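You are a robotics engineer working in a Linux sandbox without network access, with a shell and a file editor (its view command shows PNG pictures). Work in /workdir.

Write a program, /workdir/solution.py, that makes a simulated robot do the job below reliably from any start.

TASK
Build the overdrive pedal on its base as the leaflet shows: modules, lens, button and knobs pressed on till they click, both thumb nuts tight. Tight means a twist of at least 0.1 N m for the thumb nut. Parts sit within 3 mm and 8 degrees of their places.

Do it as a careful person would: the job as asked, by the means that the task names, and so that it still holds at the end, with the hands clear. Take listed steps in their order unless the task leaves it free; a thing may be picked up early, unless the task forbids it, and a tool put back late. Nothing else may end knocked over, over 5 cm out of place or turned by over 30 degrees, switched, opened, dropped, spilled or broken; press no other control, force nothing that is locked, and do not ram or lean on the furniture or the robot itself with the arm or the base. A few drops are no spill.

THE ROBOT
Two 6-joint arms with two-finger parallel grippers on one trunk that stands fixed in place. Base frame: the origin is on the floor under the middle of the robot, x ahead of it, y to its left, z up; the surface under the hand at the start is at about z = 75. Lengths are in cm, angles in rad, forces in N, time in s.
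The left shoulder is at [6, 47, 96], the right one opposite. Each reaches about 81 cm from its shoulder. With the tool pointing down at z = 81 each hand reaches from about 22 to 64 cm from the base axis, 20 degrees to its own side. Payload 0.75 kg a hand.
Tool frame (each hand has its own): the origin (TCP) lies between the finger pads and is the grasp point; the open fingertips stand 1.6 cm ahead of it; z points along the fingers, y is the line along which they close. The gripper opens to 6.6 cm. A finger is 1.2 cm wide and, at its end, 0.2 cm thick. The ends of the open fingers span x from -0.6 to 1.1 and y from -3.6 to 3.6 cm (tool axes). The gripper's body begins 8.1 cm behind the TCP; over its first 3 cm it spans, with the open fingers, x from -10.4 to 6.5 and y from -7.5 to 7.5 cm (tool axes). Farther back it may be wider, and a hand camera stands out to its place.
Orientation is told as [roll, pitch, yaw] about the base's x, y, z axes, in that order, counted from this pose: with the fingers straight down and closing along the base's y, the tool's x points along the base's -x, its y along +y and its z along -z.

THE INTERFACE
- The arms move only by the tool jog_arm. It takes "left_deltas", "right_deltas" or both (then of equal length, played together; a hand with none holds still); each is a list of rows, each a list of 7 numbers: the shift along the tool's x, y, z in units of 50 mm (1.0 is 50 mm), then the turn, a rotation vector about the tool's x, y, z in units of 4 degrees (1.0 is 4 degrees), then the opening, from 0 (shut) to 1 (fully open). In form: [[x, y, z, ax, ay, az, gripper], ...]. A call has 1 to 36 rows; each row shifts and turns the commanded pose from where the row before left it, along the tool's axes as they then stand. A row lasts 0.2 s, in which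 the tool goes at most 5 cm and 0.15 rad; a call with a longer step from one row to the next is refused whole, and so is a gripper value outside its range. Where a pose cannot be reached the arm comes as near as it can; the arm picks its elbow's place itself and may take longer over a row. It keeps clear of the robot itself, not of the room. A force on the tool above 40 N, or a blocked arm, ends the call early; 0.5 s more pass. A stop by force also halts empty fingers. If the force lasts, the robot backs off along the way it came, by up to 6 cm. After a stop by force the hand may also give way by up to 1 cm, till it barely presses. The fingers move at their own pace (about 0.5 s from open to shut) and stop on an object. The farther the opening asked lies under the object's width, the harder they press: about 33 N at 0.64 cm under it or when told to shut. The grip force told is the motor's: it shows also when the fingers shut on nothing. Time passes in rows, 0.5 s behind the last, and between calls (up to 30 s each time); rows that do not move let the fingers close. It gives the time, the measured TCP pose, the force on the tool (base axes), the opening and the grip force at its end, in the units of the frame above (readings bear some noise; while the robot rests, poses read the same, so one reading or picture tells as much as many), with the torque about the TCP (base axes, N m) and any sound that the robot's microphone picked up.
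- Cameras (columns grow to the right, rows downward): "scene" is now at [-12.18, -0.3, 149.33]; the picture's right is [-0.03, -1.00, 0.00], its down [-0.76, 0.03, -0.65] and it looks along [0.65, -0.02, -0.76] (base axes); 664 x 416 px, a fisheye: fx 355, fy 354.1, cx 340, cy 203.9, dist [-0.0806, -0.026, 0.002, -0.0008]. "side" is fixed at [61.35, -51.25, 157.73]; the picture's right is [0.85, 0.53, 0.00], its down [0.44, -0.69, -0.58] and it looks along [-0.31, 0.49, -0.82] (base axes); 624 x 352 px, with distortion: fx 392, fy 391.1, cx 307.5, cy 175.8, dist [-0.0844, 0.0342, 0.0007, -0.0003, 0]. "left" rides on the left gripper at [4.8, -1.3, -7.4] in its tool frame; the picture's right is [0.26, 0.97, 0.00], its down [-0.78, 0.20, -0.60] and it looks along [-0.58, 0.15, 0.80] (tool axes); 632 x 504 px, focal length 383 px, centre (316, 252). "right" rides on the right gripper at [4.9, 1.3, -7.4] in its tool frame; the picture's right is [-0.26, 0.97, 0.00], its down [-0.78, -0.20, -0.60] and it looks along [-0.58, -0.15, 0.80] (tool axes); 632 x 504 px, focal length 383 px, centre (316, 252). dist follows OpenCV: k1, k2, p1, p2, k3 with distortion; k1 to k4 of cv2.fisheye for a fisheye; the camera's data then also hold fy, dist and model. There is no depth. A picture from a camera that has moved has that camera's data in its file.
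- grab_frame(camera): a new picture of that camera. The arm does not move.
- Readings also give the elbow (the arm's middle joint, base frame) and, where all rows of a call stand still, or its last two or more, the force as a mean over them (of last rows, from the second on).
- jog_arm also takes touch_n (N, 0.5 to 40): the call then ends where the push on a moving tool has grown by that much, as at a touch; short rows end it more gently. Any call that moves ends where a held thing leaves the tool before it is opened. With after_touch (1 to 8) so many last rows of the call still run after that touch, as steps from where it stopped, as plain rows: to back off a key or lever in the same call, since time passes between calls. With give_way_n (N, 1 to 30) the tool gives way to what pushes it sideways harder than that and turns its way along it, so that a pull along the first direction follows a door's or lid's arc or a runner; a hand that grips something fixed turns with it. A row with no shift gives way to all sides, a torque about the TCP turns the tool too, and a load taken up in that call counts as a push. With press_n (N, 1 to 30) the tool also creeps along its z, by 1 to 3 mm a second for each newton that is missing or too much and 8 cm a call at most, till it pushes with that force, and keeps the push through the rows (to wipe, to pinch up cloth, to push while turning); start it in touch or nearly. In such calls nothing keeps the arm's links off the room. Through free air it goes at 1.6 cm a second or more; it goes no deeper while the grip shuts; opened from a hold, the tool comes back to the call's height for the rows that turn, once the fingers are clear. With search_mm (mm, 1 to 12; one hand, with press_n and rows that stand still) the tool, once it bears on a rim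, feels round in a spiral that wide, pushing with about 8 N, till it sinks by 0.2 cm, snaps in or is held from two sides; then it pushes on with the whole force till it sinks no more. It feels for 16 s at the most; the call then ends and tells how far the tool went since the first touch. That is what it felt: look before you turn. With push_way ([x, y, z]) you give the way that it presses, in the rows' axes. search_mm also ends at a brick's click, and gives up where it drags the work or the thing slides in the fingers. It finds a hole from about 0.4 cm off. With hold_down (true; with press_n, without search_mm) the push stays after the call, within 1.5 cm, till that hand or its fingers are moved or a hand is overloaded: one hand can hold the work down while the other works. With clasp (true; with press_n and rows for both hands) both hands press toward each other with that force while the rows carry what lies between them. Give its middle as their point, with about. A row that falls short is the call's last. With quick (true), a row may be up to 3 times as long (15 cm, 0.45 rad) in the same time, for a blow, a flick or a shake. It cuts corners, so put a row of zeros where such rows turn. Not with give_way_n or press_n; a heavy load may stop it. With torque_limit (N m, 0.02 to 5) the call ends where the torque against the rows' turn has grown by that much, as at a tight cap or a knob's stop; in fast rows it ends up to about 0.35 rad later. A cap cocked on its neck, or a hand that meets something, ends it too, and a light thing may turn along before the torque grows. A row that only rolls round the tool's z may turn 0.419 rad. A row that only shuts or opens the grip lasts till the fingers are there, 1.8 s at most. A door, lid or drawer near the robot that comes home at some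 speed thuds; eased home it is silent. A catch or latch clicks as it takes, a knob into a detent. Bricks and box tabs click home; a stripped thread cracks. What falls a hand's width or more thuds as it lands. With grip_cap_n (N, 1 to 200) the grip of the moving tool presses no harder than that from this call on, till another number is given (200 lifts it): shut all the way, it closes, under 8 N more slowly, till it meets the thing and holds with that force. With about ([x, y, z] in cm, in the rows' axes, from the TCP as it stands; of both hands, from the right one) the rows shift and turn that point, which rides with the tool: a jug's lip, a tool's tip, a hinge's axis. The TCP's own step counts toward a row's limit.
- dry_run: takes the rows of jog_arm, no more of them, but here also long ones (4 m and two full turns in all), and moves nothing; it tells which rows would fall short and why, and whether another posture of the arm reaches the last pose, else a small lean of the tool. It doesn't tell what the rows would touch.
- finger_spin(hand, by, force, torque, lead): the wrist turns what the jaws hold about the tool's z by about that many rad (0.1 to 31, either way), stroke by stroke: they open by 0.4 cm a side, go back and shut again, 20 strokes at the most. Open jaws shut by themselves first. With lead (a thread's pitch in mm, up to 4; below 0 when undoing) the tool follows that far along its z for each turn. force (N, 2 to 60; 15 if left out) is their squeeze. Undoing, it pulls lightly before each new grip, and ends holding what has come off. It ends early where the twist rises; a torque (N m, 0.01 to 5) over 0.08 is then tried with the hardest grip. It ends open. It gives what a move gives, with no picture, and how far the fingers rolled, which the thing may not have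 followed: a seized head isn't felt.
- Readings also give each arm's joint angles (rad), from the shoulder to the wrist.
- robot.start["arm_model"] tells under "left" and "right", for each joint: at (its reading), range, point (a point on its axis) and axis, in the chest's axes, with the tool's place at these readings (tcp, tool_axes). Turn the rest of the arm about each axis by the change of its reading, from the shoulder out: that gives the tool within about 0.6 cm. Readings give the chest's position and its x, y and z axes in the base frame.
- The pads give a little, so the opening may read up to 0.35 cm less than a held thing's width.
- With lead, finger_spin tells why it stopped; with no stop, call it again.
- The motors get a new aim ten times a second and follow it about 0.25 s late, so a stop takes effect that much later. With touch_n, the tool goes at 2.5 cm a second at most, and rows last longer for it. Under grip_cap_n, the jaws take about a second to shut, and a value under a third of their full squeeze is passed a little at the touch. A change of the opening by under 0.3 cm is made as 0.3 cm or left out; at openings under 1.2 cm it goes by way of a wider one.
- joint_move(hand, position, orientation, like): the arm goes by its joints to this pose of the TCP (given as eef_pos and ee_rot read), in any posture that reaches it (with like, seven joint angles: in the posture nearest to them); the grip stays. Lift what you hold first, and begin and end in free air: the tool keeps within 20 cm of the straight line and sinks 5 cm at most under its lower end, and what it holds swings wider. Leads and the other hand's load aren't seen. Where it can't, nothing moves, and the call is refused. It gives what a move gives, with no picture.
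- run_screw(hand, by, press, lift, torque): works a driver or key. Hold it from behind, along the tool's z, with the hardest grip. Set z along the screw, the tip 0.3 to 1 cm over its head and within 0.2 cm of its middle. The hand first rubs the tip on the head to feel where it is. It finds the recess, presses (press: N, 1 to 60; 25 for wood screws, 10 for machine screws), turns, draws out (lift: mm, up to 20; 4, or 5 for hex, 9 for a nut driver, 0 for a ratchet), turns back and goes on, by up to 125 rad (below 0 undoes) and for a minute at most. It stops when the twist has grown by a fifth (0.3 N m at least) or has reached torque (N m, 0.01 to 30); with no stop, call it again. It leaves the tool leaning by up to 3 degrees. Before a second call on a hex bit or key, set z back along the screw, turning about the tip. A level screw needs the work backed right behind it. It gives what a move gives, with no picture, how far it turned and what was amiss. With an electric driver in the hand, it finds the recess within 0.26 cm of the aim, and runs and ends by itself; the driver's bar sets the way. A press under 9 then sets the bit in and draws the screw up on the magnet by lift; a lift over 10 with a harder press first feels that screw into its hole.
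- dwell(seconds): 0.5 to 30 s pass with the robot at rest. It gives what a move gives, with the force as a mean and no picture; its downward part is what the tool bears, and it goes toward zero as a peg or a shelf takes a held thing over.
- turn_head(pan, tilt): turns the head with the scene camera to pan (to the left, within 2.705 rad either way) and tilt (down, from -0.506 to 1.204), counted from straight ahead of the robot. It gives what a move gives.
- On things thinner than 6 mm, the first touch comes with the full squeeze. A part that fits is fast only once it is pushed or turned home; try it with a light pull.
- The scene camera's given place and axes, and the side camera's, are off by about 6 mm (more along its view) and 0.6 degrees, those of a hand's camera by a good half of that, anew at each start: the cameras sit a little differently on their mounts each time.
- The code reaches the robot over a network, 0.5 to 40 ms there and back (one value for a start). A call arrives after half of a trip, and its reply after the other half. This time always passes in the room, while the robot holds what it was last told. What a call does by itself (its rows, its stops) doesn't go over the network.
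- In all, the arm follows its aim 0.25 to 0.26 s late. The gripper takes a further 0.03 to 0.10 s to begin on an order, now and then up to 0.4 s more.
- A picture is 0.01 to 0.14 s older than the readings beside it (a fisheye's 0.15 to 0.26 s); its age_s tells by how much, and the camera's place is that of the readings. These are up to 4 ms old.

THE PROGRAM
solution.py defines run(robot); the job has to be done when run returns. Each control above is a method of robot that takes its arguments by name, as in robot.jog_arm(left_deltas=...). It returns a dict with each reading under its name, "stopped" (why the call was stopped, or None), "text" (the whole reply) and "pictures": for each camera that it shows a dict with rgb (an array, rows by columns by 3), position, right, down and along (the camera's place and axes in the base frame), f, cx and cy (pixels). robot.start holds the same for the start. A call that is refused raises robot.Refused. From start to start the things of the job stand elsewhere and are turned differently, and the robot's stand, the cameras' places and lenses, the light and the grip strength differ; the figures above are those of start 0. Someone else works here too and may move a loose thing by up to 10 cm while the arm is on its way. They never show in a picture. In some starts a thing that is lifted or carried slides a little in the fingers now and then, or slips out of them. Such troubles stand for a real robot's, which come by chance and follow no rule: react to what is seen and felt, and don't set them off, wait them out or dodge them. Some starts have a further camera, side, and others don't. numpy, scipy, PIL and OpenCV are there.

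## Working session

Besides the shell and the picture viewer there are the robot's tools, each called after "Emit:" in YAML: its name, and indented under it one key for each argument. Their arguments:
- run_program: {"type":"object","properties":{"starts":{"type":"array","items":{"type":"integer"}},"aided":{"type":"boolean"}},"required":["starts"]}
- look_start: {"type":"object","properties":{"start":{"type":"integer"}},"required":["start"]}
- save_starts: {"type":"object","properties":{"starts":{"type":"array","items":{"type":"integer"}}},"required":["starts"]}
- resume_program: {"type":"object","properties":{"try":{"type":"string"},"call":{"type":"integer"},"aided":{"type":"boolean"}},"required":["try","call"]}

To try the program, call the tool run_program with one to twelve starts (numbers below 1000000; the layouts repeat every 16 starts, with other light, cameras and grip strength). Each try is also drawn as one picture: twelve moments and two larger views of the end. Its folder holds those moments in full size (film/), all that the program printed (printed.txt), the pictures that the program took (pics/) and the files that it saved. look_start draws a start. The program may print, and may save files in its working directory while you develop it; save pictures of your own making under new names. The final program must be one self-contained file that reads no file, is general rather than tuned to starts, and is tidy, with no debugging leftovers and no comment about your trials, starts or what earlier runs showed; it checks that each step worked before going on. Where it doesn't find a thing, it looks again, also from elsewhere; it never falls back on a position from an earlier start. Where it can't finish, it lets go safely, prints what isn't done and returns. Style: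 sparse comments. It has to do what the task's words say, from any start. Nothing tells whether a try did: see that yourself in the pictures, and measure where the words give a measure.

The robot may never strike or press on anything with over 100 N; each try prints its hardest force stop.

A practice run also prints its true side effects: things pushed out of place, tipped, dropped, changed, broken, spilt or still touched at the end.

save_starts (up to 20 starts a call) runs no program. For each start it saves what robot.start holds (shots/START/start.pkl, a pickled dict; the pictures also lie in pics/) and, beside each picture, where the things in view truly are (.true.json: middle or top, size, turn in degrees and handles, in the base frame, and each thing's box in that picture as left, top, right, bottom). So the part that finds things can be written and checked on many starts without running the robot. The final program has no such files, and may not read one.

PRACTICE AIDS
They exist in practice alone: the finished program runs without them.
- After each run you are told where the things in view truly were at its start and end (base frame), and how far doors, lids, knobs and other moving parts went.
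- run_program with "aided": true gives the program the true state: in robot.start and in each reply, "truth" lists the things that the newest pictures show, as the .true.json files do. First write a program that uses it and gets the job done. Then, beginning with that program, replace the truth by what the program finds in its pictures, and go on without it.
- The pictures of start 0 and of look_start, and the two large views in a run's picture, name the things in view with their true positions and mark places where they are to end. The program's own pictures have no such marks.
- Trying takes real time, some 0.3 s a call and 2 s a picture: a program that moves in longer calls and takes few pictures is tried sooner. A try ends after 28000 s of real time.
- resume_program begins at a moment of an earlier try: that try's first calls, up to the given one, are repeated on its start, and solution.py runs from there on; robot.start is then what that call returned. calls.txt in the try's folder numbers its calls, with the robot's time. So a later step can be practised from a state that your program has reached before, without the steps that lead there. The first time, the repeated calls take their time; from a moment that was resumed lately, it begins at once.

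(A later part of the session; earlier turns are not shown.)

```bash
cd /workdir; cat dev/src/g_plan.py dev/src/h_work.py dev/src/i_build.py
```

```text
# ---------------------------------------------------------------- choosing grips

PITCHES = np.arange(-180, 180, 7.5) * DEG


class Stop:
    """A pose at which a part is taken or left, and the hand poses that can hold it there."""

    def __init__(self, bench, thing, pose, rise, seated=False):
        self.bench, self.thing, self.pose, self.rise, self.seated = bench, thing, pose, rise, seated
        kind = self.kind = KINDS[thing.kind]
        self.floor = apply(pose, np.vstack(kind.shape.corners))[:, 2].min() + (kind.rim if seated or kind.big else 0.22)
        self.ways, self.known = {}, {}
        variants = pose @ np.array(kind.same)
        for g, (frame, width, extra) in enumerate(kind.grips):
            for p, pitch in enumerate(PITCHES):
                T = variants @ self.hand(g, p, 0.3)
                fit = (abs(T[:, 2, 1]) < 0.2) & (T[:, 2, 2] < -0.54)
                for arm in bench.arms if fit.any() else ():
                    wrist = T[:, :3, 3] - arm.reach * T[:, :3, 2] - arm.shoulder
                    stretch = np.maximum(norm(wrist, axis=1), norm(wrist + Z * rise, axis=1))
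                    facing = -(unit(T[:, :2, 0]) * unit(wrist[:, :2])).sum(1)
                    cost = ((np.arccos(np.clip(-T[:, 2, 2], -1, 1)) / ((20 if seated else 45) * DEG)) ** 2 + extra * (0.5 + seated)
                            + 0.3 * (1 - facing) ** 2 + 0.3 * np.maximum(stretch - 57, 0) ** 2)
                    good = np.flatnonzero(fit & (stretch < 58.9))
                    if len(good):
                        self.ways[arm, g, p] = [(cost[i], variants[i]) for i in good[np.argsort(cost[good])]]

    def hand(self, g, p, past):
        """The tool's pose in the part's frame, with the fingertips this far past the grip's middle."""
        return self.kind.grips[g][0] @ turn(Y * (np.pi - PITCHES[p])) @ shift(-PAD, 0, past - TIP)

    def past(self, key):
        T = self.ways[key][0][1] @ self.hand(*key[1:], 0)
        lowest = apply(T, np.array([[PAD - 0.5, 0, TIP], [PAD + 0.5, 0, TIP]]))[:, 2].min()
        return min(0.65, (lowest - self.floor) / -T[2, 2])

    def best(self, key):
        """The cost, the part's pose and the fingers' opening for the best hand pose with this grip."""
            arm, width, best = key[0], self.kind.grips[key[1]][1], (np.inf, None, None)
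            hand = self.hand(*key[1:], self.past(key))
            skip = [self.thing] + [t for t in self.bench.things if t.kind == "low clutter" and self.bench.taken_by(t, self.pose)]
            for cost, pose in self.ways[key]:
                T = pose @ hand
                if cost >= best[0] or not (arm.reaches(T, 59.2, 0.15) and arm.reaches(shift(0, 0, self.rise) @ T, 59.2, 0.15)):
                    continue
                for spare, tight in [(0.3, 0)] if self.seated else [(0.6, 0), (0.3, 0.5)]:
                    opening, room = min(width + 2 * spare, 6.6), 1.0
                    for height in (0, 0.55, self.rise / 2 + 0.3, self.rise):
                        if room >= 0.1:
                            free = self.bench.room(arm, shift(0, 0, height) @ T, opening, skip=skip, limit=room)
                            room = room if height == 0 and free >= 0.1 else free
                    if room >= 0.1 and cost + tight + 4 * max(0.7 - room, 0) ** 2 < best[0]:
                        best = cost + tight + 4 * max(0.7 - room, 0) ** 2, pose, opening
                    if room > 0.4:
                        break
            if self.kind.big and apart(PALMS[arm.side], hand, self.kind.shape, np.eye(4), 1) < 0.5:
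                best = np.inf, None, None
            self.known[key] = best


class Move:
    """The best way to take a part at one stop and leave it at another, without letting go."""

    def __init__(self, start, end, limit=20.0):
        self.cost, self.end = np.inf, end
        keys = sorted(start.ways.keys() & end.ways.keys(), key=lambda k: (start.ways[k][0][0] + end.ways[k][0][0], k[0].side, k[1:]))
        for key in keys:
            past = min(start.past(key), end.past(key))
            shallow = 2 * max(0.3 - past, 0)
            if past < -0.2 or start.ways[key][0][0] + end.ways[key][0][0] + shallow >= min(self.cost, limit):
                continue
            if start.best(key)[0] + end.ways[key][0][0] + shallow < min(self.cost, limit):
                cost = start.best(key)[0] + end.best(key)[0] + shallow
                if cost < min(self.cost, limit):
                    self.cost, self.arm, self.width = cost, key[0], start.kind.grips[key[1]][1]
                    self.hold = inv(start.hand(*key[1:], past))
                    (_, self.source, self.opening), (_, self.target, self.release) = start.best(key), end.best(key)


class Planner(Finder):
    def taken_by(self, obstacle, pose):
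        return obstacle.shape.distance(apply(inv(obstacle.pose), pose[None, :3, 3]), 1) < 0

    def clearings(self, thing, near):
        """Spots on the mat with free room round them, those next to a point first."""
        kind, spots = KINDS[thing.kind], []
        low, high = self.mat.shape.low[0] + kind.shape.radius + 0.8, self.mat.shape.high[0] - kind.shape.radius - 0.8
        others = [t for t in self.things if t is not thing and t is not self.mat and t.pose is not None]
        for x, y in itertools.product(np.arange(low[0], high[0] - 4, 1.0), np.arange(low[1], high[1], 1.5)):
            p = apply(self.mat.pose, np.array([x, y, MAT]))
            if norm(p - near) < 25:
                free = min(t.shape.distance(apply(inv(t.pose), p + [(0, 0, 0.2), (0, 0, 1.2)]), 7) for t in others) - kind.shape.radius
                if free > 1:
                    spots.append((norm(p - near) + 3 * max(3 - free, 0), p))
        chosen = []
        for _, p in sorted(spots, key=lambda spot: spot[0]):
            if all(norm(p - other) > 4 for other in chosen):
                chosen.append(p)
        return chosen

    def stages(self, thing, rests):
        """Poses in which a part may be set down to be taken anew."""
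        kind, x = KINDS[thing.kind], self.base.pose[0, 3]
        for y, count in ((0, 3), (-19, 2), (19, 2)):
            for spot, (rest, period) in itertools.product(self.clearings(thing, np.array([x - 7, y, self.level(MAT)]))[:count], rests):
                for yaw in np.arange(0, period - 0.01, np.pi / 6):
                    yield Stop(self, thing, shift(*spot) @ turn(Z * yaw) @ rest, 1.5)

    def plan(self, thing, goal, rise):
        """The next move toward a part's place: straight there, or to where it can be taken better."""
        kind = KINDS[thing.kind]
        start, end = Stop(self, thing, thing.pose, 3), Stop(self, thing, goal, rise, True)
        best = Move(start, end)
        total = best.cost
        for rests in (kind.rests[:1], kind.rests[1:]) if not kind.big else ():
            for stage in self.stages(thing, rests) if total > 5 else ():
                second = Move(stage, end, total - 3)
                first = Move(start, stage, total - 3 - second.cost) if second.cost < np.inf else second
                if first.cost + second.cost + 3 < total:
                    best, total = first, first.cost + second.cost + 3
            if total < np.inf:
                return best
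        if total == np.inf and not kind.big:
            others = [rest for rest in kind.rests if min(norm((rest[0] @ S)[2, :3] - thing.pose[2, :3]) for S in kind.same) > 0.7]
            for rests in [[rest] for rest in kind.rests if rest is kind.rests[0] or any(rest is other for other in others)] + [kind.rests]:
                for stage in self.stages(thing, rests):
                    move = Move(start, stage, min(best.cost, 20))
                    best = move if move.cost < best.cost else best
                if best.cost < np.inf:
                    break
        if best.cost == np.inf:
            raise Trouble(f"no grip reaches the {thing.kind}")
        return best


# ---------------------------------------------------------------- taking parts and setting them down

BOARD_Z = 1.9
COVER_TOP = 3.9
# the leaflet's steps: kind, place of its underside on the pedal, and the height from which it meets its seat
STEPS = [*(("long spacer", x, 0, POST_TOP) for x in POSTS), ("battery", 0, 0, 0.54), ("board", 0, BOARD_Z, POST_TOP),
         *((paint + " module", x, BOARD_Z + 0.16, BOARD_Z + 0.48) for paint, x in SOCKETS.items()),
         *(("short spacer", x, BOARD_Z + 0.16, POST_TOP) for x in POSTS), ("cover", 0, 0, BOARD_Z + 3.76),
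         *(("nut", x, COVER_TOP, POST_TOP) for x in POSTS),
         ("button", SWITCH, BOARD_Z + 3.1, BOARD_Z + 3.76), ("lens", LAMP, COVER_TOP, 4.45),
         *(("knob", x, COVER_TOP + 0.1, BOARD_Z + 3.37) for x in POTS)]


class Lost(Trouble):
    """A part is not where it was thought to be."""


class Worker(Planner):
    def place_of(self, step):
        kind, x, z, _ = step
        return self.base.pose @ shift(x, 0, z - KINDS[kind].foot)

    def sight(self, arm, thing):
        """Measures a lying part anew, from close by."""
        kind, view = KINDS[thing.kind], self.look(arm)
        self.anchor(arm, view, False)
        cut = view.around(thing.centre, kind.shape.radius + 1)
        cut.doubt = 0.06
        _, pose = slide([cut], kind.shape, thing.pose, 0.5)
        upright = kind.round and abs(pose[2, 2]) > 0.9
        pose, score = self.refit(kind.shape, pose, [cut], [0.3, 0.3, 0.03, 0.005, 0.005, 1e-4 if upright else 0.1], thing=thing)
        log('  sight', thing.kind, score, gap(thing.pose, pose) * np.repeat((10, 1 / DEG), 3), view.doubt)
        if score < 0.5:
            raise Lost(f"the {thing.kind} is not where it was")
        thing.pose = pose

    def gauge(self, arm, view, slack=1.0):
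        """Measures how the part sits in the fingers."""
        thing, back = arm.held, inv(arm.mount)
        cut = view.around(apply(view.pose @ back @ arm.hold, thing.shape.middle), thing.shape.radius + 1)
        sigma = np.array([0.12, 0.03, 0.08, 0.008, 0.02, 0.008]) * slack
        fit = Fit([(cut, thing.shape)], lambda x: [back @ nudge(arm.hold, x)], sigma, (8, 4, 3))
        log('  gauge', thing.kind, fit.support[0], fit.seen[0], fit.x * np.repeat((10, 1 / DEG), 3), 'width', arm.width)
        if fit.support[0] > 0.45:
            arm.hold = nudge(arm.hold, fit.x)
        return fit.support[0] > 0.45

    def take(self, thing, move):
        arm, hand = move.arm, inv(move.hold)
        thing.pose = move.source
        self.park(self.other(arm))
        self.travel(arm, shift(0, 0, 3) @ thing.pose @ hand, move.opening)
        for height in (1.4, 0):
            self.sight(arm, thing)
            arm.line(shift(0, 0, height) @ thing.pose @ hand, 1.0)
        arm.settle(thing.pose @ hand)
        log('  at grip', gap(arm.tool(), thing.pose @ hand) * np.repeat((10, 1 / DEG), 3))
        arm.grip(0)
        log('  gripped', arm.width, move.width, arm.reply[arm.name + '_grasp_force'], gap(arm.tool(), thing.pose @ hand) * np.repeat((10, 1 / DEG), 3))
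        if not -0.45 < arm.width - move.width < 0.2:
            raise Trouble(f"the {thing.kind} was not caught")
        arm.held, arm.hold = thing, inv(arm.tool()) @ thing.pose
        arm.hold[:3, 3] += move.hold[1, 3] * Y - arm.hold[1, 3] * Y
        arm.line(shift(0, 0, 2) @ arm.tool(), 0.7)
        self.gauge(arm, self.look(arm))

    def let_go(self, arm, opening, rise):
        thing, arm.held = arm.held, None
        arm.grip(opening)
        arm.line(shift(0, 0, rise) @ arm.tool(), 1.0)

    def set_down(self, move):
        arm = move.arm
        self.travel(arm, shift(0, 0, 1.5) @ move.target @ inv(arm.hold))
        view = self.look(arm)
        self.anchor(arm, view, False)
        self.gauge(arm, view, 0.5)
        T = shift(0, 0, -0.05) @ move.target @ inv(arm.hold)
        arm.line(T, 0.4)
        arm.settle(T, 0.08, 2)
        log('  set down', gap(arm.tool(), T) * np.repeat((10, 1 / DEG), 3))
        self.let_go(arm, move.release, 3)

    def fetch(self, step):
        """Takes a part of the step's kind in such a way that it can be brought to its place."""
        rise = step[3] - step[2] + 1.2
        goal = self.place_of(step)
        thing = min((t for t in self.things if t.kind == step[0] and not t.fitted), key=lambda t: norm(t.centre - goal[:3, 3]))
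        for _ in range(8):
            move = self.plan(thing, self.place_of(step), rise)
            log('move', thing.kind, move.arm.name, 'final' if move.end.seated else 'stage', move.cost, describe(move))
            try:
                self.take(thing, move)
            except Lost as lost:
                log('LOST', lost)
                self.seek(thing)
                continue
            if move.end.seated:
                return move
            self.set_down(move)
        raise Trouble(f"the {thing.kind} could not be taken the right way")


# ---------------------------------------------------------------- putting parts in their places

# where to try next, in cm from the measured place, when a part does not go in
TRIALS = [np.zeros(3)] * 2 + [r * np.array([np.cos(a), np.sin(a), 0])
                              for r, n, first in ((0.08, 4, 0), (0.15, 6, 0.5)) for a in first + np.arange(n) * 2 * np.pi / n]


class Builder(Worker):
    def watch(self, arm, target):
        """Brings the free hand's camera to where it sees the held part and its place from the side."""
        watcher, thing, ranks = self.other(arm), arm.held, []
        centre = (thing.centre + apply(target, thing.shape.middle)) / 2
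        seated = arm.joints(target @ inv(arm.hold))
        for yaw, pitch, distance in itertools.product(np.arange(-40, 141, 15) * DEG, (20 * DEG, 35 * DEG), (17, 21, 26)):
            T = self.viewpoint(watcher, centre, distance, hand_pose(-watcher.side * yaw, pitch), 25 * DEG)
            if watcher.reaches(T, 57.5):
                eye = T @ watcher.mount
                screens = [(shape, inv(eye) @ P, 0.2) for shape, P in watcher.pieces(T, 6.6)[1:] + arm.pieces(arm.tool(), arm.width)]
                view = View(np.zeros((504, 632, 3)), 383, np.array([316, 252]), eye, screens, None)
                shares = [view.shows(apply(inv(eye) @ t.pose, t.shape.points[::5])).mean() for t in (thing, self.base)]
                ranks.append((np.prod(shares) * (1 + pitch) / distance, T))
        for _, T in sorted(ranks, key=lambda rank: -rank[0]):
            here, gaps = arm.q, []
            for arm.q in (seated, here):
                gaps.append(self.between(watcher, T, 6.6))
            if min(gaps) >= 0.5 and self.room(watcher, T, 6.6) >= 1.5 and (path := self.route(watcher, T, 6.6)):
                watcher.opening, watcher.trim, watcher.anchored = 6.6, np.eye(4), False
                if not watcher.follow(path):
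                    log('  watcher at', T[:3, 3], np.arctan2(-T[1, 0], -T[0, 0]) / DEG, -np.arcsin(T[2, 0]) / DEG, _)
                    return watcher
        return None

    def locate(self, arm, watcher=None):
        """Measures where the held part is on the pedal, from one or both hands' pictures."""
        thing, fixed = arm.held, self.fixed()
        arms = [arm, watcher] if watcher else [arm]
        views = [self.look(a) for a in arms]
        doubts = [np.linalg.cholesky(self.calibration.doubt(a)) for a in arms]
        slack = np.array([0.04, 0.015, 0.03, 0.003, 0.008, 0.003]) * (1 if arm.anchored else 3)

        def cameras(x):
            return [self.base.pose @ inv(twist(doubt @ y)) @ inv(self.base.pose) @ view.pose
                    for view, doubt, y in zip(views, doubts, x[6:].reshape(-1, 6))]

        def place(x):
            eyes = cameras(x)
            held = eyes[0] @ inv(arm.mount) @ nudge(arm.hold, x[:6] * slack)
            return [inv(eye) @ pose for eye in eyes for pose in [held] + [t.pose for t in fixed]]

        fit = Fit([(view, t.shape) for view in views for t in [thing] + fixed], place, np.ones(6 + 6 * len(arms)),
                  (8, 4, 3) if arm.anchored else (10, 6, 4, 3), hiding=lambda view: self.in_way(view, fixed + [thing]))
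        before = thing.pose
        arm.hold = nudge(arm.hold, fit.x[:6] * slack)
        for a, view, eye in zip(arms, views, cameras(fit.x)):
            self.trim(a, eye)
            view.pose = eye
        log('  locate', np.round(fit.support, 2), np.round(fit.seen), 'moved', gap(before, thing.pose)[:3] * 10, 'hold', fit.x[:6] * slack * np.repeat((10, 1 / DEG), 3))

    def thread(self, arm, target, entry, depth, watcher=None):
        """Lowers the held part till it is depth below the height at which it meets its seat."""
        thing = arm.held
        spots = np.array([(x, 0, 0) for x in POSTS]) * (thing.shape.radius / 12 if not KINDS[thing.kind].round else 0)
        for trial in TRIALS:
            above = shift(*trial + Z * (entry + 0.35)) @ target
            if (low := (apply(above, spots) - apply(thing.pose, spots))[:, 2].max()) > 0.2:
                arm.line(shift(0, 0, low) @ arm.tool(), 0.3, free=False)
            arm.settle(above @ inv(arm.hold), 0.08, 2)
            self.locate(arm, watcher)
            log('   above', gap(above, thing.pose) * np.repeat((10, 1 / DEG), 3), where(thing), arm.lag * 1e3, arm.friction * 1e3)
            arm.follow([arm.joints(shift(0, 0, -drop) @ above @ inv(arm.hold)) for drop in (0.2, 0.35 + depth)], 0.1, free=False)
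            self.locate(arm, watcher)
            heights = (apply(thing.pose, spots) - apply(target, spots))[:, 2]
            log('   PECK', trial[:2] * 10, gap(shift(0, 0, entry) @ target, thing.pose) * np.repeat((10, 1 / DEG), 3), where(thing), arm.force)
            if heights.max() < entry - depth / 2:
                return
        raise Trouble(f"the {thing.kind} did not go in")

    def tuck(self, arm, target, entry):
        """Sets a box into its frame: one corner goes in first and is drawn to the walls, then the box is levelled."""
        thing = arm.held
        size, foot = KINDS[thing.kind].size[:2], KINDS[thing.kind].foot
        centre = target[:3, 3] + Z * foot
        sides = target[:3, :2] * size / 2

        def pose(signs, outward, height, tilt):
            ways = unit(sides.T) * np.array(signs)[:, None]
            corner = centre + sides @ signs
            tipped = turn(np.cross(Z, (tilt / size) @ ways))
            return shift(*corner + outward * ways.sum(0) + Z * height) @ tipped @ shift(*-corner) @ target @ inv(arm.hold)

        corners = [signs for signs in itertools.product((1, -1), repeat=2) if arm.reaches(pose(signs, 0, entry, 0.3), 59.5)]
        corners.sort(key=lambda signs: arm.stretch(pose(signs, 0, entry, 0.3)))
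        for signs in (corners[:1] * 2 + corners) * 2:
            if (low := target[2, 3] + entry + 0.4 - thing.pose[2, 3]) > 0:
                arm.line(shift(0, 0, low) @ arm.tool(), 0.3, free=False)
            arm.line(pose(signs, -0.15, entry + 0.4, 0.3), 0.5)
            self.locate(arm)
            log('   above', gap(pose(signs, -0.15, entry + 0.4, 0.3), arm.tool()) * np.repeat((10, 1 / DEG), 3), where(thing), signs)
            way = [(-0.15, entry + 0.2, 0.3), (-0.15, entry - 0.2, 0.3), (0.22, entry - 0.2, 0.3),
                   *((0.22, entry - 0.3, tilt) for tilt in (0.25, 0.2, 0.15, 0.1, 0.05, 0)), (0.1, entry - 0.4, 0)]
            arm.follow([arm.joints(pose(signs, *point)) for point in way], 0.15, free=False)
            self.locate(arm)
            log('   TUCK', gap(shift(0, 0, entry) @ target, thing.pose) * np.repeat((10, 1 / DEG), 3), where(thing), arm.force)
            if thing.pose[2, 3] - target[2, 3] < entry - 0.15 and lean(inv(target) @ thing.pose) < 0.12 / size.max() + 0.02:
                return
        raise Trouble(f"the {thing.kind} did not go in")

    def lower(self, arm, target, height):
        """Lets the held part down along its guides, to a height over its place or till it sticks."""
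        while (left := arm.held.pose[2, 3] - target[2, 3] - height) > 0.1:
            step = min(left, 0.7)
            arm.line(shift(0, 0, height + left - step) @ target @ inv(arm.hold), 0.25, free=False)
            log('   lower', gap(target, arm.held.pose) * np.repeat((10, 1 / DEG), 3), arm.force)
            if arm.held.pose[2, 3] - target[2, 3] - height > left - step + min(0.3, step / 2):
                break

    def press(self, arm, most):
        """Pushes down harder and harder; tells whether something clicked."""
        force, gain, before, clicked = 0, 1.2, arm.tool(), False
        for goal in (most / 3, most * 2 / 3, most * 0.9, most):
            forces = np.linspace(force, goal / gain, 4)
            stopped = arm.push([*forces[1:], forces[-1]])
            force = forces[-1]
            log('   push', force, gap(before, arm.tool()) * np.repeat((10, 1 / DEG), 3), arm.force, stopped)
            clicked = "snap" in arm.reply["text"] or "click" in arm.reply["text"]
            if clicked or stopped:
                break
            gain = np.clip((gain + arm.force[2] / force) / 2, 0.8, 1.6) if goal > 12 else gain
        arm.relax()
        return clicked

    def thumb(self, arm, thing):
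        """Presses on a part's top with the shut fingertips."""
        T = arm.tool()
        top = thing.centre + Z * KINDS[thing.kind].size[2] / 2
        T = shift(*top - apply(T, np.array([PAD, 0, TIP]))) @ T
        arm.grip(0)
        arm.settle(shift(0, 0, 0.4) @ T, 0.1, 3)
        arm.line(shift(0, 0, -0.1) @ T, 0.15, free=False)
        clicked = self.press(arm, 35)
        arm.line(shift(0, 0, 2) @ T, 0.7)
        return clicked

    def mount(self, step, move):
        arm, target, entry = move.arm, move.target, step[3] - step[2]
        thing = arm.held
        self.travel(arm, shift(0, 0, entry + 1.2) @ target @ inv(arm.hold))
        watcher = self.watch(arm, target) if KINDS[thing.kind].big else None
        for height in (0.5, None):
            self.locate(arm, watcher)
            log('   near', gap(shift(0, 0, entry) @ target, thing.pose) * np.repeat((10, 1 / DEG), 3), where(thing))
            if height:
                arm.line(shift(0, 0, entry + height) @ target @ inv(arm.hold), 0.3)
        if KINDS[thing.kind].round or watcher:
            self.thread(arm, target, entry, min(0.35, entry), watcher)
        else:
            self.tuck(arm, target, entry)
        self.lower(arm, target, 0.05)
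        self.locate(arm, watcher)
        log('   down', gap(target, thing.pose) * np.repeat((10, 1 / DEG), 3), where(thing), arm.force)
        clicks = thing.kind in ("button", "lens", "knob") or "module" in thing.kind
        clicked = clicks and self.press(arm, 23)
        self.let_go(arm, move.release, entry + 1.2 - (thing.pose[2, 3] - target[2, 3]))
        thing.pose, thing.fitted = target, True
        if clicks and not clicked:
            self.thumb(arm, thing)
        self.look(arm)
        log('   DONE', thing.kind, where(thing))
```

```bash
cd /workdir; cat dev/devhead.py dev/x1.py dev/go.sh dev/mk.sh dev/L dev/v.py dev/lib.py; ls runs | tail -30
```

```text
# ==== DEV
import pickle, time, traceback, os
np.set_printoptions(precision=2, suppress=True, linewidth=200)
LOGF = None
SHOTS = []
MOVES = []
T0 = time.time()
def log(*a):
    global LOGF
    if LOGF is None: LOGF = open('log.txt', 'w')
    print(f'[{time.time()-T0:.0f} c{Rec.n} p{len(SHOTS)}]', *[round(float(x), 2) if isinstance(x, (float, np.floating)) else x for x in a], file=LOGF, flush=True)
class Rec:
    n = 0; truth = None
    def __init__(s, r): s.r = r; s.start = r.start; s.Refused = r.Refused; Rec.truth = r.start.get('truth')
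    def __getattr__(s, k):
        if k.startswith('__') or k == 'r': raise AttributeError(k)
        def f(**kw):
            o = getattr(s.r, k)(**kw); Rec.n += 1
            if o.get('truth'): Rec.truth = o['truth']
            extra = [l for l in o['text'].split('\n') if not l.startswith(('clock', 'left_', 'right_', 'chest', 'head pan', 'truth', 'stops so far')) and 'joints allow' not in l]
            if k != 'grab_frame' and (o.get('stopped') or any(l.strip() for l in extra)): log('  <', k, {a: b for a, b in kw.items() if 'deltas' not in a}, o.get('stopped'), ' / '.join(extra)[:400])
            return o
        return f
_look = Bench.look
def look(self, arm, picture=None):
    v = _look(self, arm, picture)
    SHOTS.append(dict(arm=arm.name, q=arm.q, slack=arm.slack, width=arm.width, pose=v.pose, view=v, png=cv2.imencode('.png', v.rgb)[1], truth=Rec.truth, call=Rec.n, balance=v.balance, mount=arm.mount,
        other=(self.other(arm).tool(), self.other(arm).width), things=[(t.kind, t.pose) for t in self.things], held=[(a.name, a.held.kind, a.hold) for a in self.arms if a.held]))
    for s in SHOTS[:-40]:
        if 'view' in s: s['final'] = s.pop('view').pose
    return v
Bench.look = look
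def dump():
    pickle.dump(MOVES, open('moves.pkl', 'wb'))
    pickle.dump([{**{k: v for k, v in s.items() if k != 'view'}, **({'final': s['view'].pose} if 'view' in s else {})} for s in SHOTS], open('shots.pkl', 'wb'))
def describe(m):
    out=[]
    for P in (m.source, m.target):
        T=P@inv(m.hold);out.append(f'({T[0,3]:.1f},{T[1,3]:.1f}) yaw {np.arctan2(-T[1,0],-T[0,0])/DEG:.0f} pitch {-np.arcsin(T[2,0])/DEG:.0f} st {m.arm.stretch(T):.1f}')
    return ' -> '.join(out)+f' w {m.width} open {m.opening:.1f} hold {m.hold[:3,3].round(2)}'
VERBOSE=False
import sys, types, io
def _named():
    d={('s',k):v for k,v in SHAPES.items()};d.update({('k',k):v for k,v in KINDS.items()});d.update({('g',k):globals()[k] for k in('BASE','RAILS','PEG')});return d
class _P(pickle.Pickler):
    def persistent_id(s,o):
        if isinstance(o,Rec): return ('r',0)
        if isinstance(o,(View,Fit,Stop)): return ('n',getattr(o,'seated',None))
        if isinstance(o,type) and o.__name__ in globals() and globals()[o.__name__] is o: return ('c',o.__name__)
        if isinstance(o,(Shape,Kind)):
            for k,v in _named().items():
                if v is o: return k
def checkpoint(b,name,**extra):
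    _P(open(f'ck_{name}.pkl','wb')).dump((Rec.n,b,extra));log('CHECKPOINT',name,'call',Rec.n);dump()
def restore(path,robot):
    rec=Rec(robot)
    class U(pickle.Unpickler):
        def persistent_load(s,k): return rec if k[0]=='r' else types.SimpleNamespace(seated=k[1]) if k[0]=='n' else globals()[k[1]] if k[0]=='c' else _named()[tuple(k)]
    Rec.n,b,extra=U(open(path,'rb')).load();b.__class__=globals().get('Builder',Worker)
    return b,extra
def truth(*names):
    return [(t['name'][-12:],t['centre'],t.get('yaw'),t.get('tilt'),t.get('foot_top_z')) for t in Rec.truth or [] if any(n in t['name'] for n in names)]
def guarded(f):
    def run(robot):
        global T0; T0 = time.time()
        try: f(robot)
        except Exception: log(traceback.format_exc()); print(traceback.format_exc()[-400:])
        dump(); print(round(time.time() - T0), 's')
    return run
NAMES = dict(battery='battery', board='board', cover='cover', nut='nut', lens='lens', button='button', knob='knob')
def where(thing):
    n = 'module' if 'module' in thing.kind else thing.kind
    c = [t for t in Rec.truth or [] if n in t['name'] and 'centre' in t]
    if not c: return None
    t = min(c, key=lambda t: norm(np.array(t['centre']) - thing.centre))
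    return ('T', t['centre'], t.get('yaw'), t.get('tilt'))
@guarded
def run(robot):
    if 'RESUME' in globals():
        b, e = restore(RESUME, robot); first = e.get('done', 0); move = e.get('move')
    else:
        b = Builder(Rec(robot)); b.survey(b.calibrate()); first = 0; move = None; checkpoint(b, '0')
    for i in range(first, LAST):
        if move is None:
            move = b.fetch(STEPS[i])
            checkpoint(b, f'{i}h', done=i, move=move)
        b.mount(STEPS[i], move); move = None
        checkpoint(b, str(i + 1), done=i + 1)
#!/bin/bash
# go.sh LAST [run ck] [tail]
cd /workdir; echo "LAST=$1" > /tmp/cfg.py
if [ -n "$2" ]; then d=$(ls -d runs/$2* | tail -1); echo "RESUME='/workdir/$d/ck_$3.pkl'" >> /tmp/cfg.py; grep "CHECKPOINT $3 " $d/log.txt; echo $d; fi
dev/mk.sh /tmp/cfg.py ${4:-dev/x1.py}
#!/bin/bash
cd /workdir; cat dev/src/*.py dev/devhead.py "$@" > solution.py; python -m py_compile solution.py && wc -l solution.py
#!/bin/bash
# L [run] : show log of the newest run
d=$(ls -d /workdir/runs/${1:-*}* | tail -1); echo $d; grep -v "glance\|rival\|found\| peg " $d/log.txt | cut -c1-${W:-230} | sed 's/  */ /g; s/np.float64//g'
import sys;sys.path.insert(0,'/workdir/dev')
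from lib import *
# v.py run cols scale box(x0,y0,x1,y1 | all) idx... : pictures with the model as known after the next picture
S=load(sys.argv[1]);cols=int(sys.argv[2]);sc=float(sys.argv[3]);box=None if sys.argv[4]=='all' else [int(a) for a in sys.argv[4].split(',')];ims=[]
for a in sys.argv[5:]:
    i=int(a.rstrip('p'));s=S[i];v=shotview(s);n=S[min(i+1,len(S)-1)];back=inv(v.pose);items=[]
    held={k:h for arm,k,h in n['held'] if arm==s['arm']};mine=[k for arm,k,h in s['held'] if arm==s['arm']]
    for k,h in [(k,held.get(k,h)) for arm,k,h in s['held'] if arm==s['arm']]: items.append((SHAPES[k],inv(s['mount'])@h))
    tcp=(s['pose']@inv(s['mount']))[:3,3]
    for k,P in s['things']:
        if P is not None and (k=='base' or k in SHAPES) and not(k in mine and norm(P[:3,3]-tcp)<4.5): items.append((BASE if k=='base' else SHAPES[k],back@P))
    ims.append(label(draw(v,[] if a.endswith('p') else items,sc,box),i))
mont(ims,cols)
import os
os.environ["OMP_NUM_THREADS"]=os.environ["OPENBLAS_NUM_THREADS"]="1"
import glob,pickle,os
_d=os.path.dirname(__file__)
for _f in sorted(glob.glob(_d+'/src/*.py')): exec(compile(open(_f).read(),_f,'exec'))
np.set_printoptions(precision=3,suppress=True,linewidth=220)
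def rpy_(r): return turn(Z*r[2])@turn(Y*r[1])@turn(X*r[0])@np.diag([-1.,1,-1,1])
def toolpose(r,h): return shift(*r[h+'_eef_pos'])@rpy_(r[h+'_ee_rot'])
def campose(p): return axes_pose(p['position'],[p['right'],p['down'],p['along']])
def draw(view,items,s=2,box=None,rot=True):
    "items: (shape,T cam frame)"
    im=cv2.resize(view.rgb[...,::-1],None,fx=s,fy=s,interpolation=cv2.INTER_CUBIC)
    for sh,T in items:
        t=Trace(view,sh,T,[(a,b,0) for a,b in items if b is not T]).search(3)
        if not len(t.uv): continue
        tr=t.pull(T,1.5)[2]
        for u,w in zip((t.uv+.5)*s-.5,tr): cv2.circle(im,tuple(int(v*16) for v in u),10 if s<3 else 16,(0,255,0) if w>0.35 else (255,0,255),-1,cv2.LINE_AA,4)
    if box is not None:
        b=[int(v*s) for v in box];pad=cv2.copyMakeBorder(im,1000,1000,1000,1000,0);im=pad[b[1]+1000:b[1]+1000+int((box[3]-box[1])*s),b[0]+1000:b[0]+1000+int((box[2]-box[0])*s)]
    return cv2.rotate(im,cv2.ROTATE_180) if rot else im
def mont(ims,cols,out='/tmp/a.png'):
    h=max(i.shape[0] for i in ims);w=max(i.shape[1] for i in ims)
    ims=[cv2.copyMakeBorder(i,0,h-i.shape[0],0,w-i.shape[1],0) for i in ims]
    while len(ims)%cols: ims.append(ims[0]*0)
    cv2.imwrite(out,np.vstack([np.hstack(ims[r:r+cols]) for r in range(0,len(ims),cols)]))
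def label(im,t): im=np.ascontiguousarray(im);cv2.putText(im,str(t),(3,14),0,0.5,(0,255,255),1);return im
def mkview(pic,r,h):
    M=inv(campose(pic))@toolpose(r,h);w=r[h+'_grip_width']
    return View(pic['rgb'],383,np.array([315.5,251.5]),campose(pic),[(F[s],M@shift(0,s*w/2,0),.35) for s in(1,-1) for F in(FINGERS,KNUCKLES)],(lambda t:np.array([-.1,-.16]) if t is None else t)(mat_tint(pic['rgb'])))
def fill(view,shape,T,lab,val=None):
    for c,p in sorted(zip(shape.corners,shape.paints),key=lambda a:-norm(apply(T,a[0].mean(0)))-100*(np.ptp(a[0][:,0])>15)):
        q=apply(T,c);q=q[q[:,2]>1]
        if len(q)>2: cv2.fillConvexPoly(lab,cv2.convexHull(np.clip(view.pixel(q),-3000,3000).astype(np.int32)),p if val is None else val)
def truthpose(t):
    n=t['name'].split()[-1];n={'spacer':t['name']}.get(n,n);T=shift(*t['centre'])@turn(Z*t['yaw']*DEG)@turn(Y*t['tilt']*DEG)
    if n in('board','cover'): T[2,3]=t['foot_top_z'][0]
    return n,T
def log(*a): print(*[round(float(x),2) if isinstance(x,(float,np.floating)) else x for x in a])
class Fake:
    "kinematic stand-in for offline checks"
    class Refused(Exception): pass
    def __init__(s,start): s.start=start
def load(run):
    return pickle.load(open(glob.glob(f'/workdir/runs/{run if "start" in run else run+"*"}/shots.pkl')[0],'rb'))
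def shotview(s,old=False):
    mount=shift(-.19,0,.07)@s['mount'] if old else s['mount'];M=inv(mount)
    v=View(cv2.imdecode(s['png'],1),383,np.array([315.5,251.5]),s.get('final',s['pose']),[(F[k],M@shift(0,k*s['width']/2,0),.1) for k in(1,-1) for F in(FINGERS,KNUCKLES)],s['balance'])
    v.anchored=not np.allclose(s.get('final',s['pose']),s['pose']);v.doubt=.05 if v.anchored else .15;return v
def survey(run):
    S=load(run);cal=pickle.load(open(glob.glob(f'/workdir/runs/{run}/cal.pkl')[0],'rb'))
    from types import SimpleNamespace as NS
    st=pickle.load(open('/workdir/shots/%d/start.pkl'%(int(run.split('start')[1])%16),'rb'));st.update(cal['start'])
    b=Planner(Fake(st));b.base=Thing('base',cal['base'],BASE);b.things=[b.base];V=[];truth={}
    for i,s in enumerate(S):
        k=s['arm']=='right'
        for t in s['truth'] or []: truth[(t['name'],)+tuple(np.round(t['centre'][:2]))]=t
        if not np.allclose(s['mount'],cal['mounts'][k]): continue
        v=shotview(s,old=int(run[:3])<=12);v.i=i
        if v.anchored: v.pose=cal['base']@inv(s['things'][0][1])@v.pose if i+1>=len(S) else cal['base']@inv(S[i+1]['things'][0][1])@v.pose
        else: v.pose=b.arms[k].tool(s['q'],s['slack'],cal['errors'][k])@s['mount']
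        V.append(v)
    real=shift(round((cal['base'][0,3]-2.7)/5)*5+2.7,round(cal['base'][1,3]/5)*5,76.33)@turn(-Z*90*DEG)
    return b,V,[(n,cal['base']@inv(real)@T) for n,T in map(truthpose,[t for t in truth.values() if 'yaw' in t and 'tilt' in t])]
002_start0
003_start0
004_start0
004_start2
005_start0
006_start0
007_start0
008_start0
009_start0
010_start0
011_start0
012_start1
012_start11
012_start2
012_start5
013_start0
014_start0
015_start0
016_start0
017_start0
018_start0
019_start0
020_start0
021_start0
022_start0
023_start0
024_start0
025_start0
026_start0
027_start0
```

View /workdir/start0/pics/000_side.png

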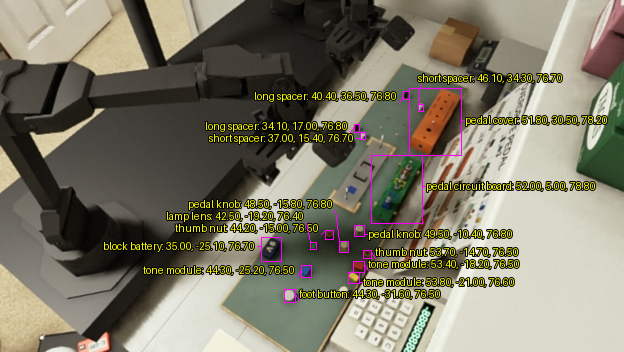

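```bash
cd /workdir; ls runs/027_start0 runs/027_start0/film | head -50; W=190 dev/L 027 | tail -40; ls pics start0/pics | head -30
```

```text
runs/027_start0:
calls.txt
ck_7h.pkl
ck_8.pkl
ck_8h.pkl
ck_9.pkl
film
film.png
log.txt
moves.pkl
pics
printed.txt
shots.pkl
solution.py

runs/027_start0/film:
00_474s.png
01_499s.png
02_527s.png
03_556s.png
04_587s.png
05_618s.png
06_688s.png
07_725s.png
08_763s.png
09_804s.png
10_847s.png
11_848s.png
[100 c567 p18] < jog_arm {} None stops so far: 1, the hardest at 40 N
[102 c568 p18] < jog_arm {} None stops so far: 1, the hardest at 40 N
[103 c569 p18] < jog_arm {} None stops so far: 1, the hardest at 40 N
[104 c570 p19] locate [0.77 0.58 0.73] [ 40. 112. 163.] moved [-0.04 0.53 -1.79] hold [ 0.02 0.02 -0.05 0.02 -0.02 -0.01]
[104 c570 p19] above [ 2.67 -1.57 2.88 -0.31 -0.48 0.15] ('T', [43.1, -4.6, 83.0], -96.0, 1) [-2.66 -6.35 -1.08 -3.09 -0.61 3.1 ] [ 4.54 13.89 5.92 3.2 2.78 4.8 ]
[110 c571 p19] < jog_arm {} None stops so far: 1, the hardest at 40 N
[111 c572 p20] locate [0.75 0.62 0.73] [ 40. 96. 175.] moved [-0.07 -0.33 0.58] hold [-0. -0.02 0.03 0.01 -0. -0. ]
[111 c572 p20] PECK [0.8 0. ] [ 2.49 -0.34 0.15 -0.01 -0.34 -0.08] ('T', [43.0, -4.5, 82.4], -97.0, 1) [-0.2 0.8 5.1]
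[113 c573 p20] < jog_arm {} None stops so far: 1, the hardest at 40 N
[115 c574 p20] < jog_arm {} None stops so far: 1, the hardest at 40 N
[116 c575 p20] < jog_arm {} None stops so far: 1, the hardest at 40 N
[116 c576 p21] locate [0.77 0.61 0.71] [ 40. 93. 184.] moved [-0.25 -0.02 -0.45] hold [ 0.05 0.03 -0.05 -0. 0.08 0. ]
[116 c576 p21] above [ 0.71 1.24 -1.35 0.49 -0.07 0.01] ('T', [42.8, -4.2, 82.6], -97.0, 0) [-2.29 -7.96 0.66 -0.54 -1.89 2.55] [ 4.65 14.37 6.44 3.2 3.16 4.8 ]
[122 c577 p21] < jog_arm {} None stops so far: 1, the hardest at 40 N
[123 c578 p22] locate [0.76 0.59 0.75] [ 40. 83. 187.] moved [ 0.12 -0.16 0.7 ] hold [-0.03 0.01 -0.05 0.01 -0.05 -0. ]
[123 c578 p22] PECK [0. 0.8] [-0.25 0.64 -4.46 0.18 0.2 -0.06] ('T', [42.7, -4.4, 81.9], -97.0, 0) [-0.1 0.6 0.6]
[128 c579 p22] < jog_arm {} None stops so far: 1, the hardest at 40 N
[128 c579 p22] lower [ 0.11 0.53 19.69 0.3 -0.17 -0.17] [ 0.3 -0.7 1.1]
[132 c580 p22] < jog_arm {} None stops so far: 1, the hardest at 40 N
[132 c580 p22] lower [-0.23 0.5 9.77 0.39 0.09 -0.03] [-0.7 1.6 -0.2]
[137 c581 p22] < jog_arm {} None stops so far: 1, the hardest at 40 N
[137 c581 p22] lower [0.75 0.06 1.32 0.16 0.16 0.14] [0.2 0.3 0.7]
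[138 c582 p23] locate [0.77 0.7 0.72] [ 28. 84. 178.] moved [-0.17 -0.12 -0.09] hold [ 0.05 -0.01 0.01 0.02 -0.07 -0.01]
[138 c582 p23] down [ 0.58 -0.06 1.23 0.13 0.03 -0.01] ('T', [42.8, -4.5, 79.4], -96.0, 1) [0.2 0.3 0.7]
[143 c583 p23] < jog_arm {} None stops so far: 1, the hardest at 40 N
[147 c584 p23] < jog_arm {} None stops so far: 1, the hardest at 40 N
[148 c585 p24] DONE short spacer ('T', [42.8, -4.4, 79.3], -97.0, 0)
[148 c585 p24] CHECKPOINT 9 call 585
[148 c585 p24] Traceback (most recent call last):
 File "solution.py", line 1852, in run
 try: f(robot)
 ~^^^^^^^
 File "solution.py", line 1873, in run
 move = b.fetch(STEPS[i])
 File "solution.py", line 1603, in fetch
 move = self.plan(thing, self.place_of(step), rise)
 File "solution.py", line 1510, in plan
 raise Trouble(f"no grip reaches the {thing.kind}")
<run_path>.Trouble: no grip reaches the cover

pics:
m.png
m2.png
m_left.png
m_scene.png

start0/pics:
000_left.json
000_left.png
000_right.json
000_right.png
000_scene.json
000_scene.png
000_side.json
000_side.png
```

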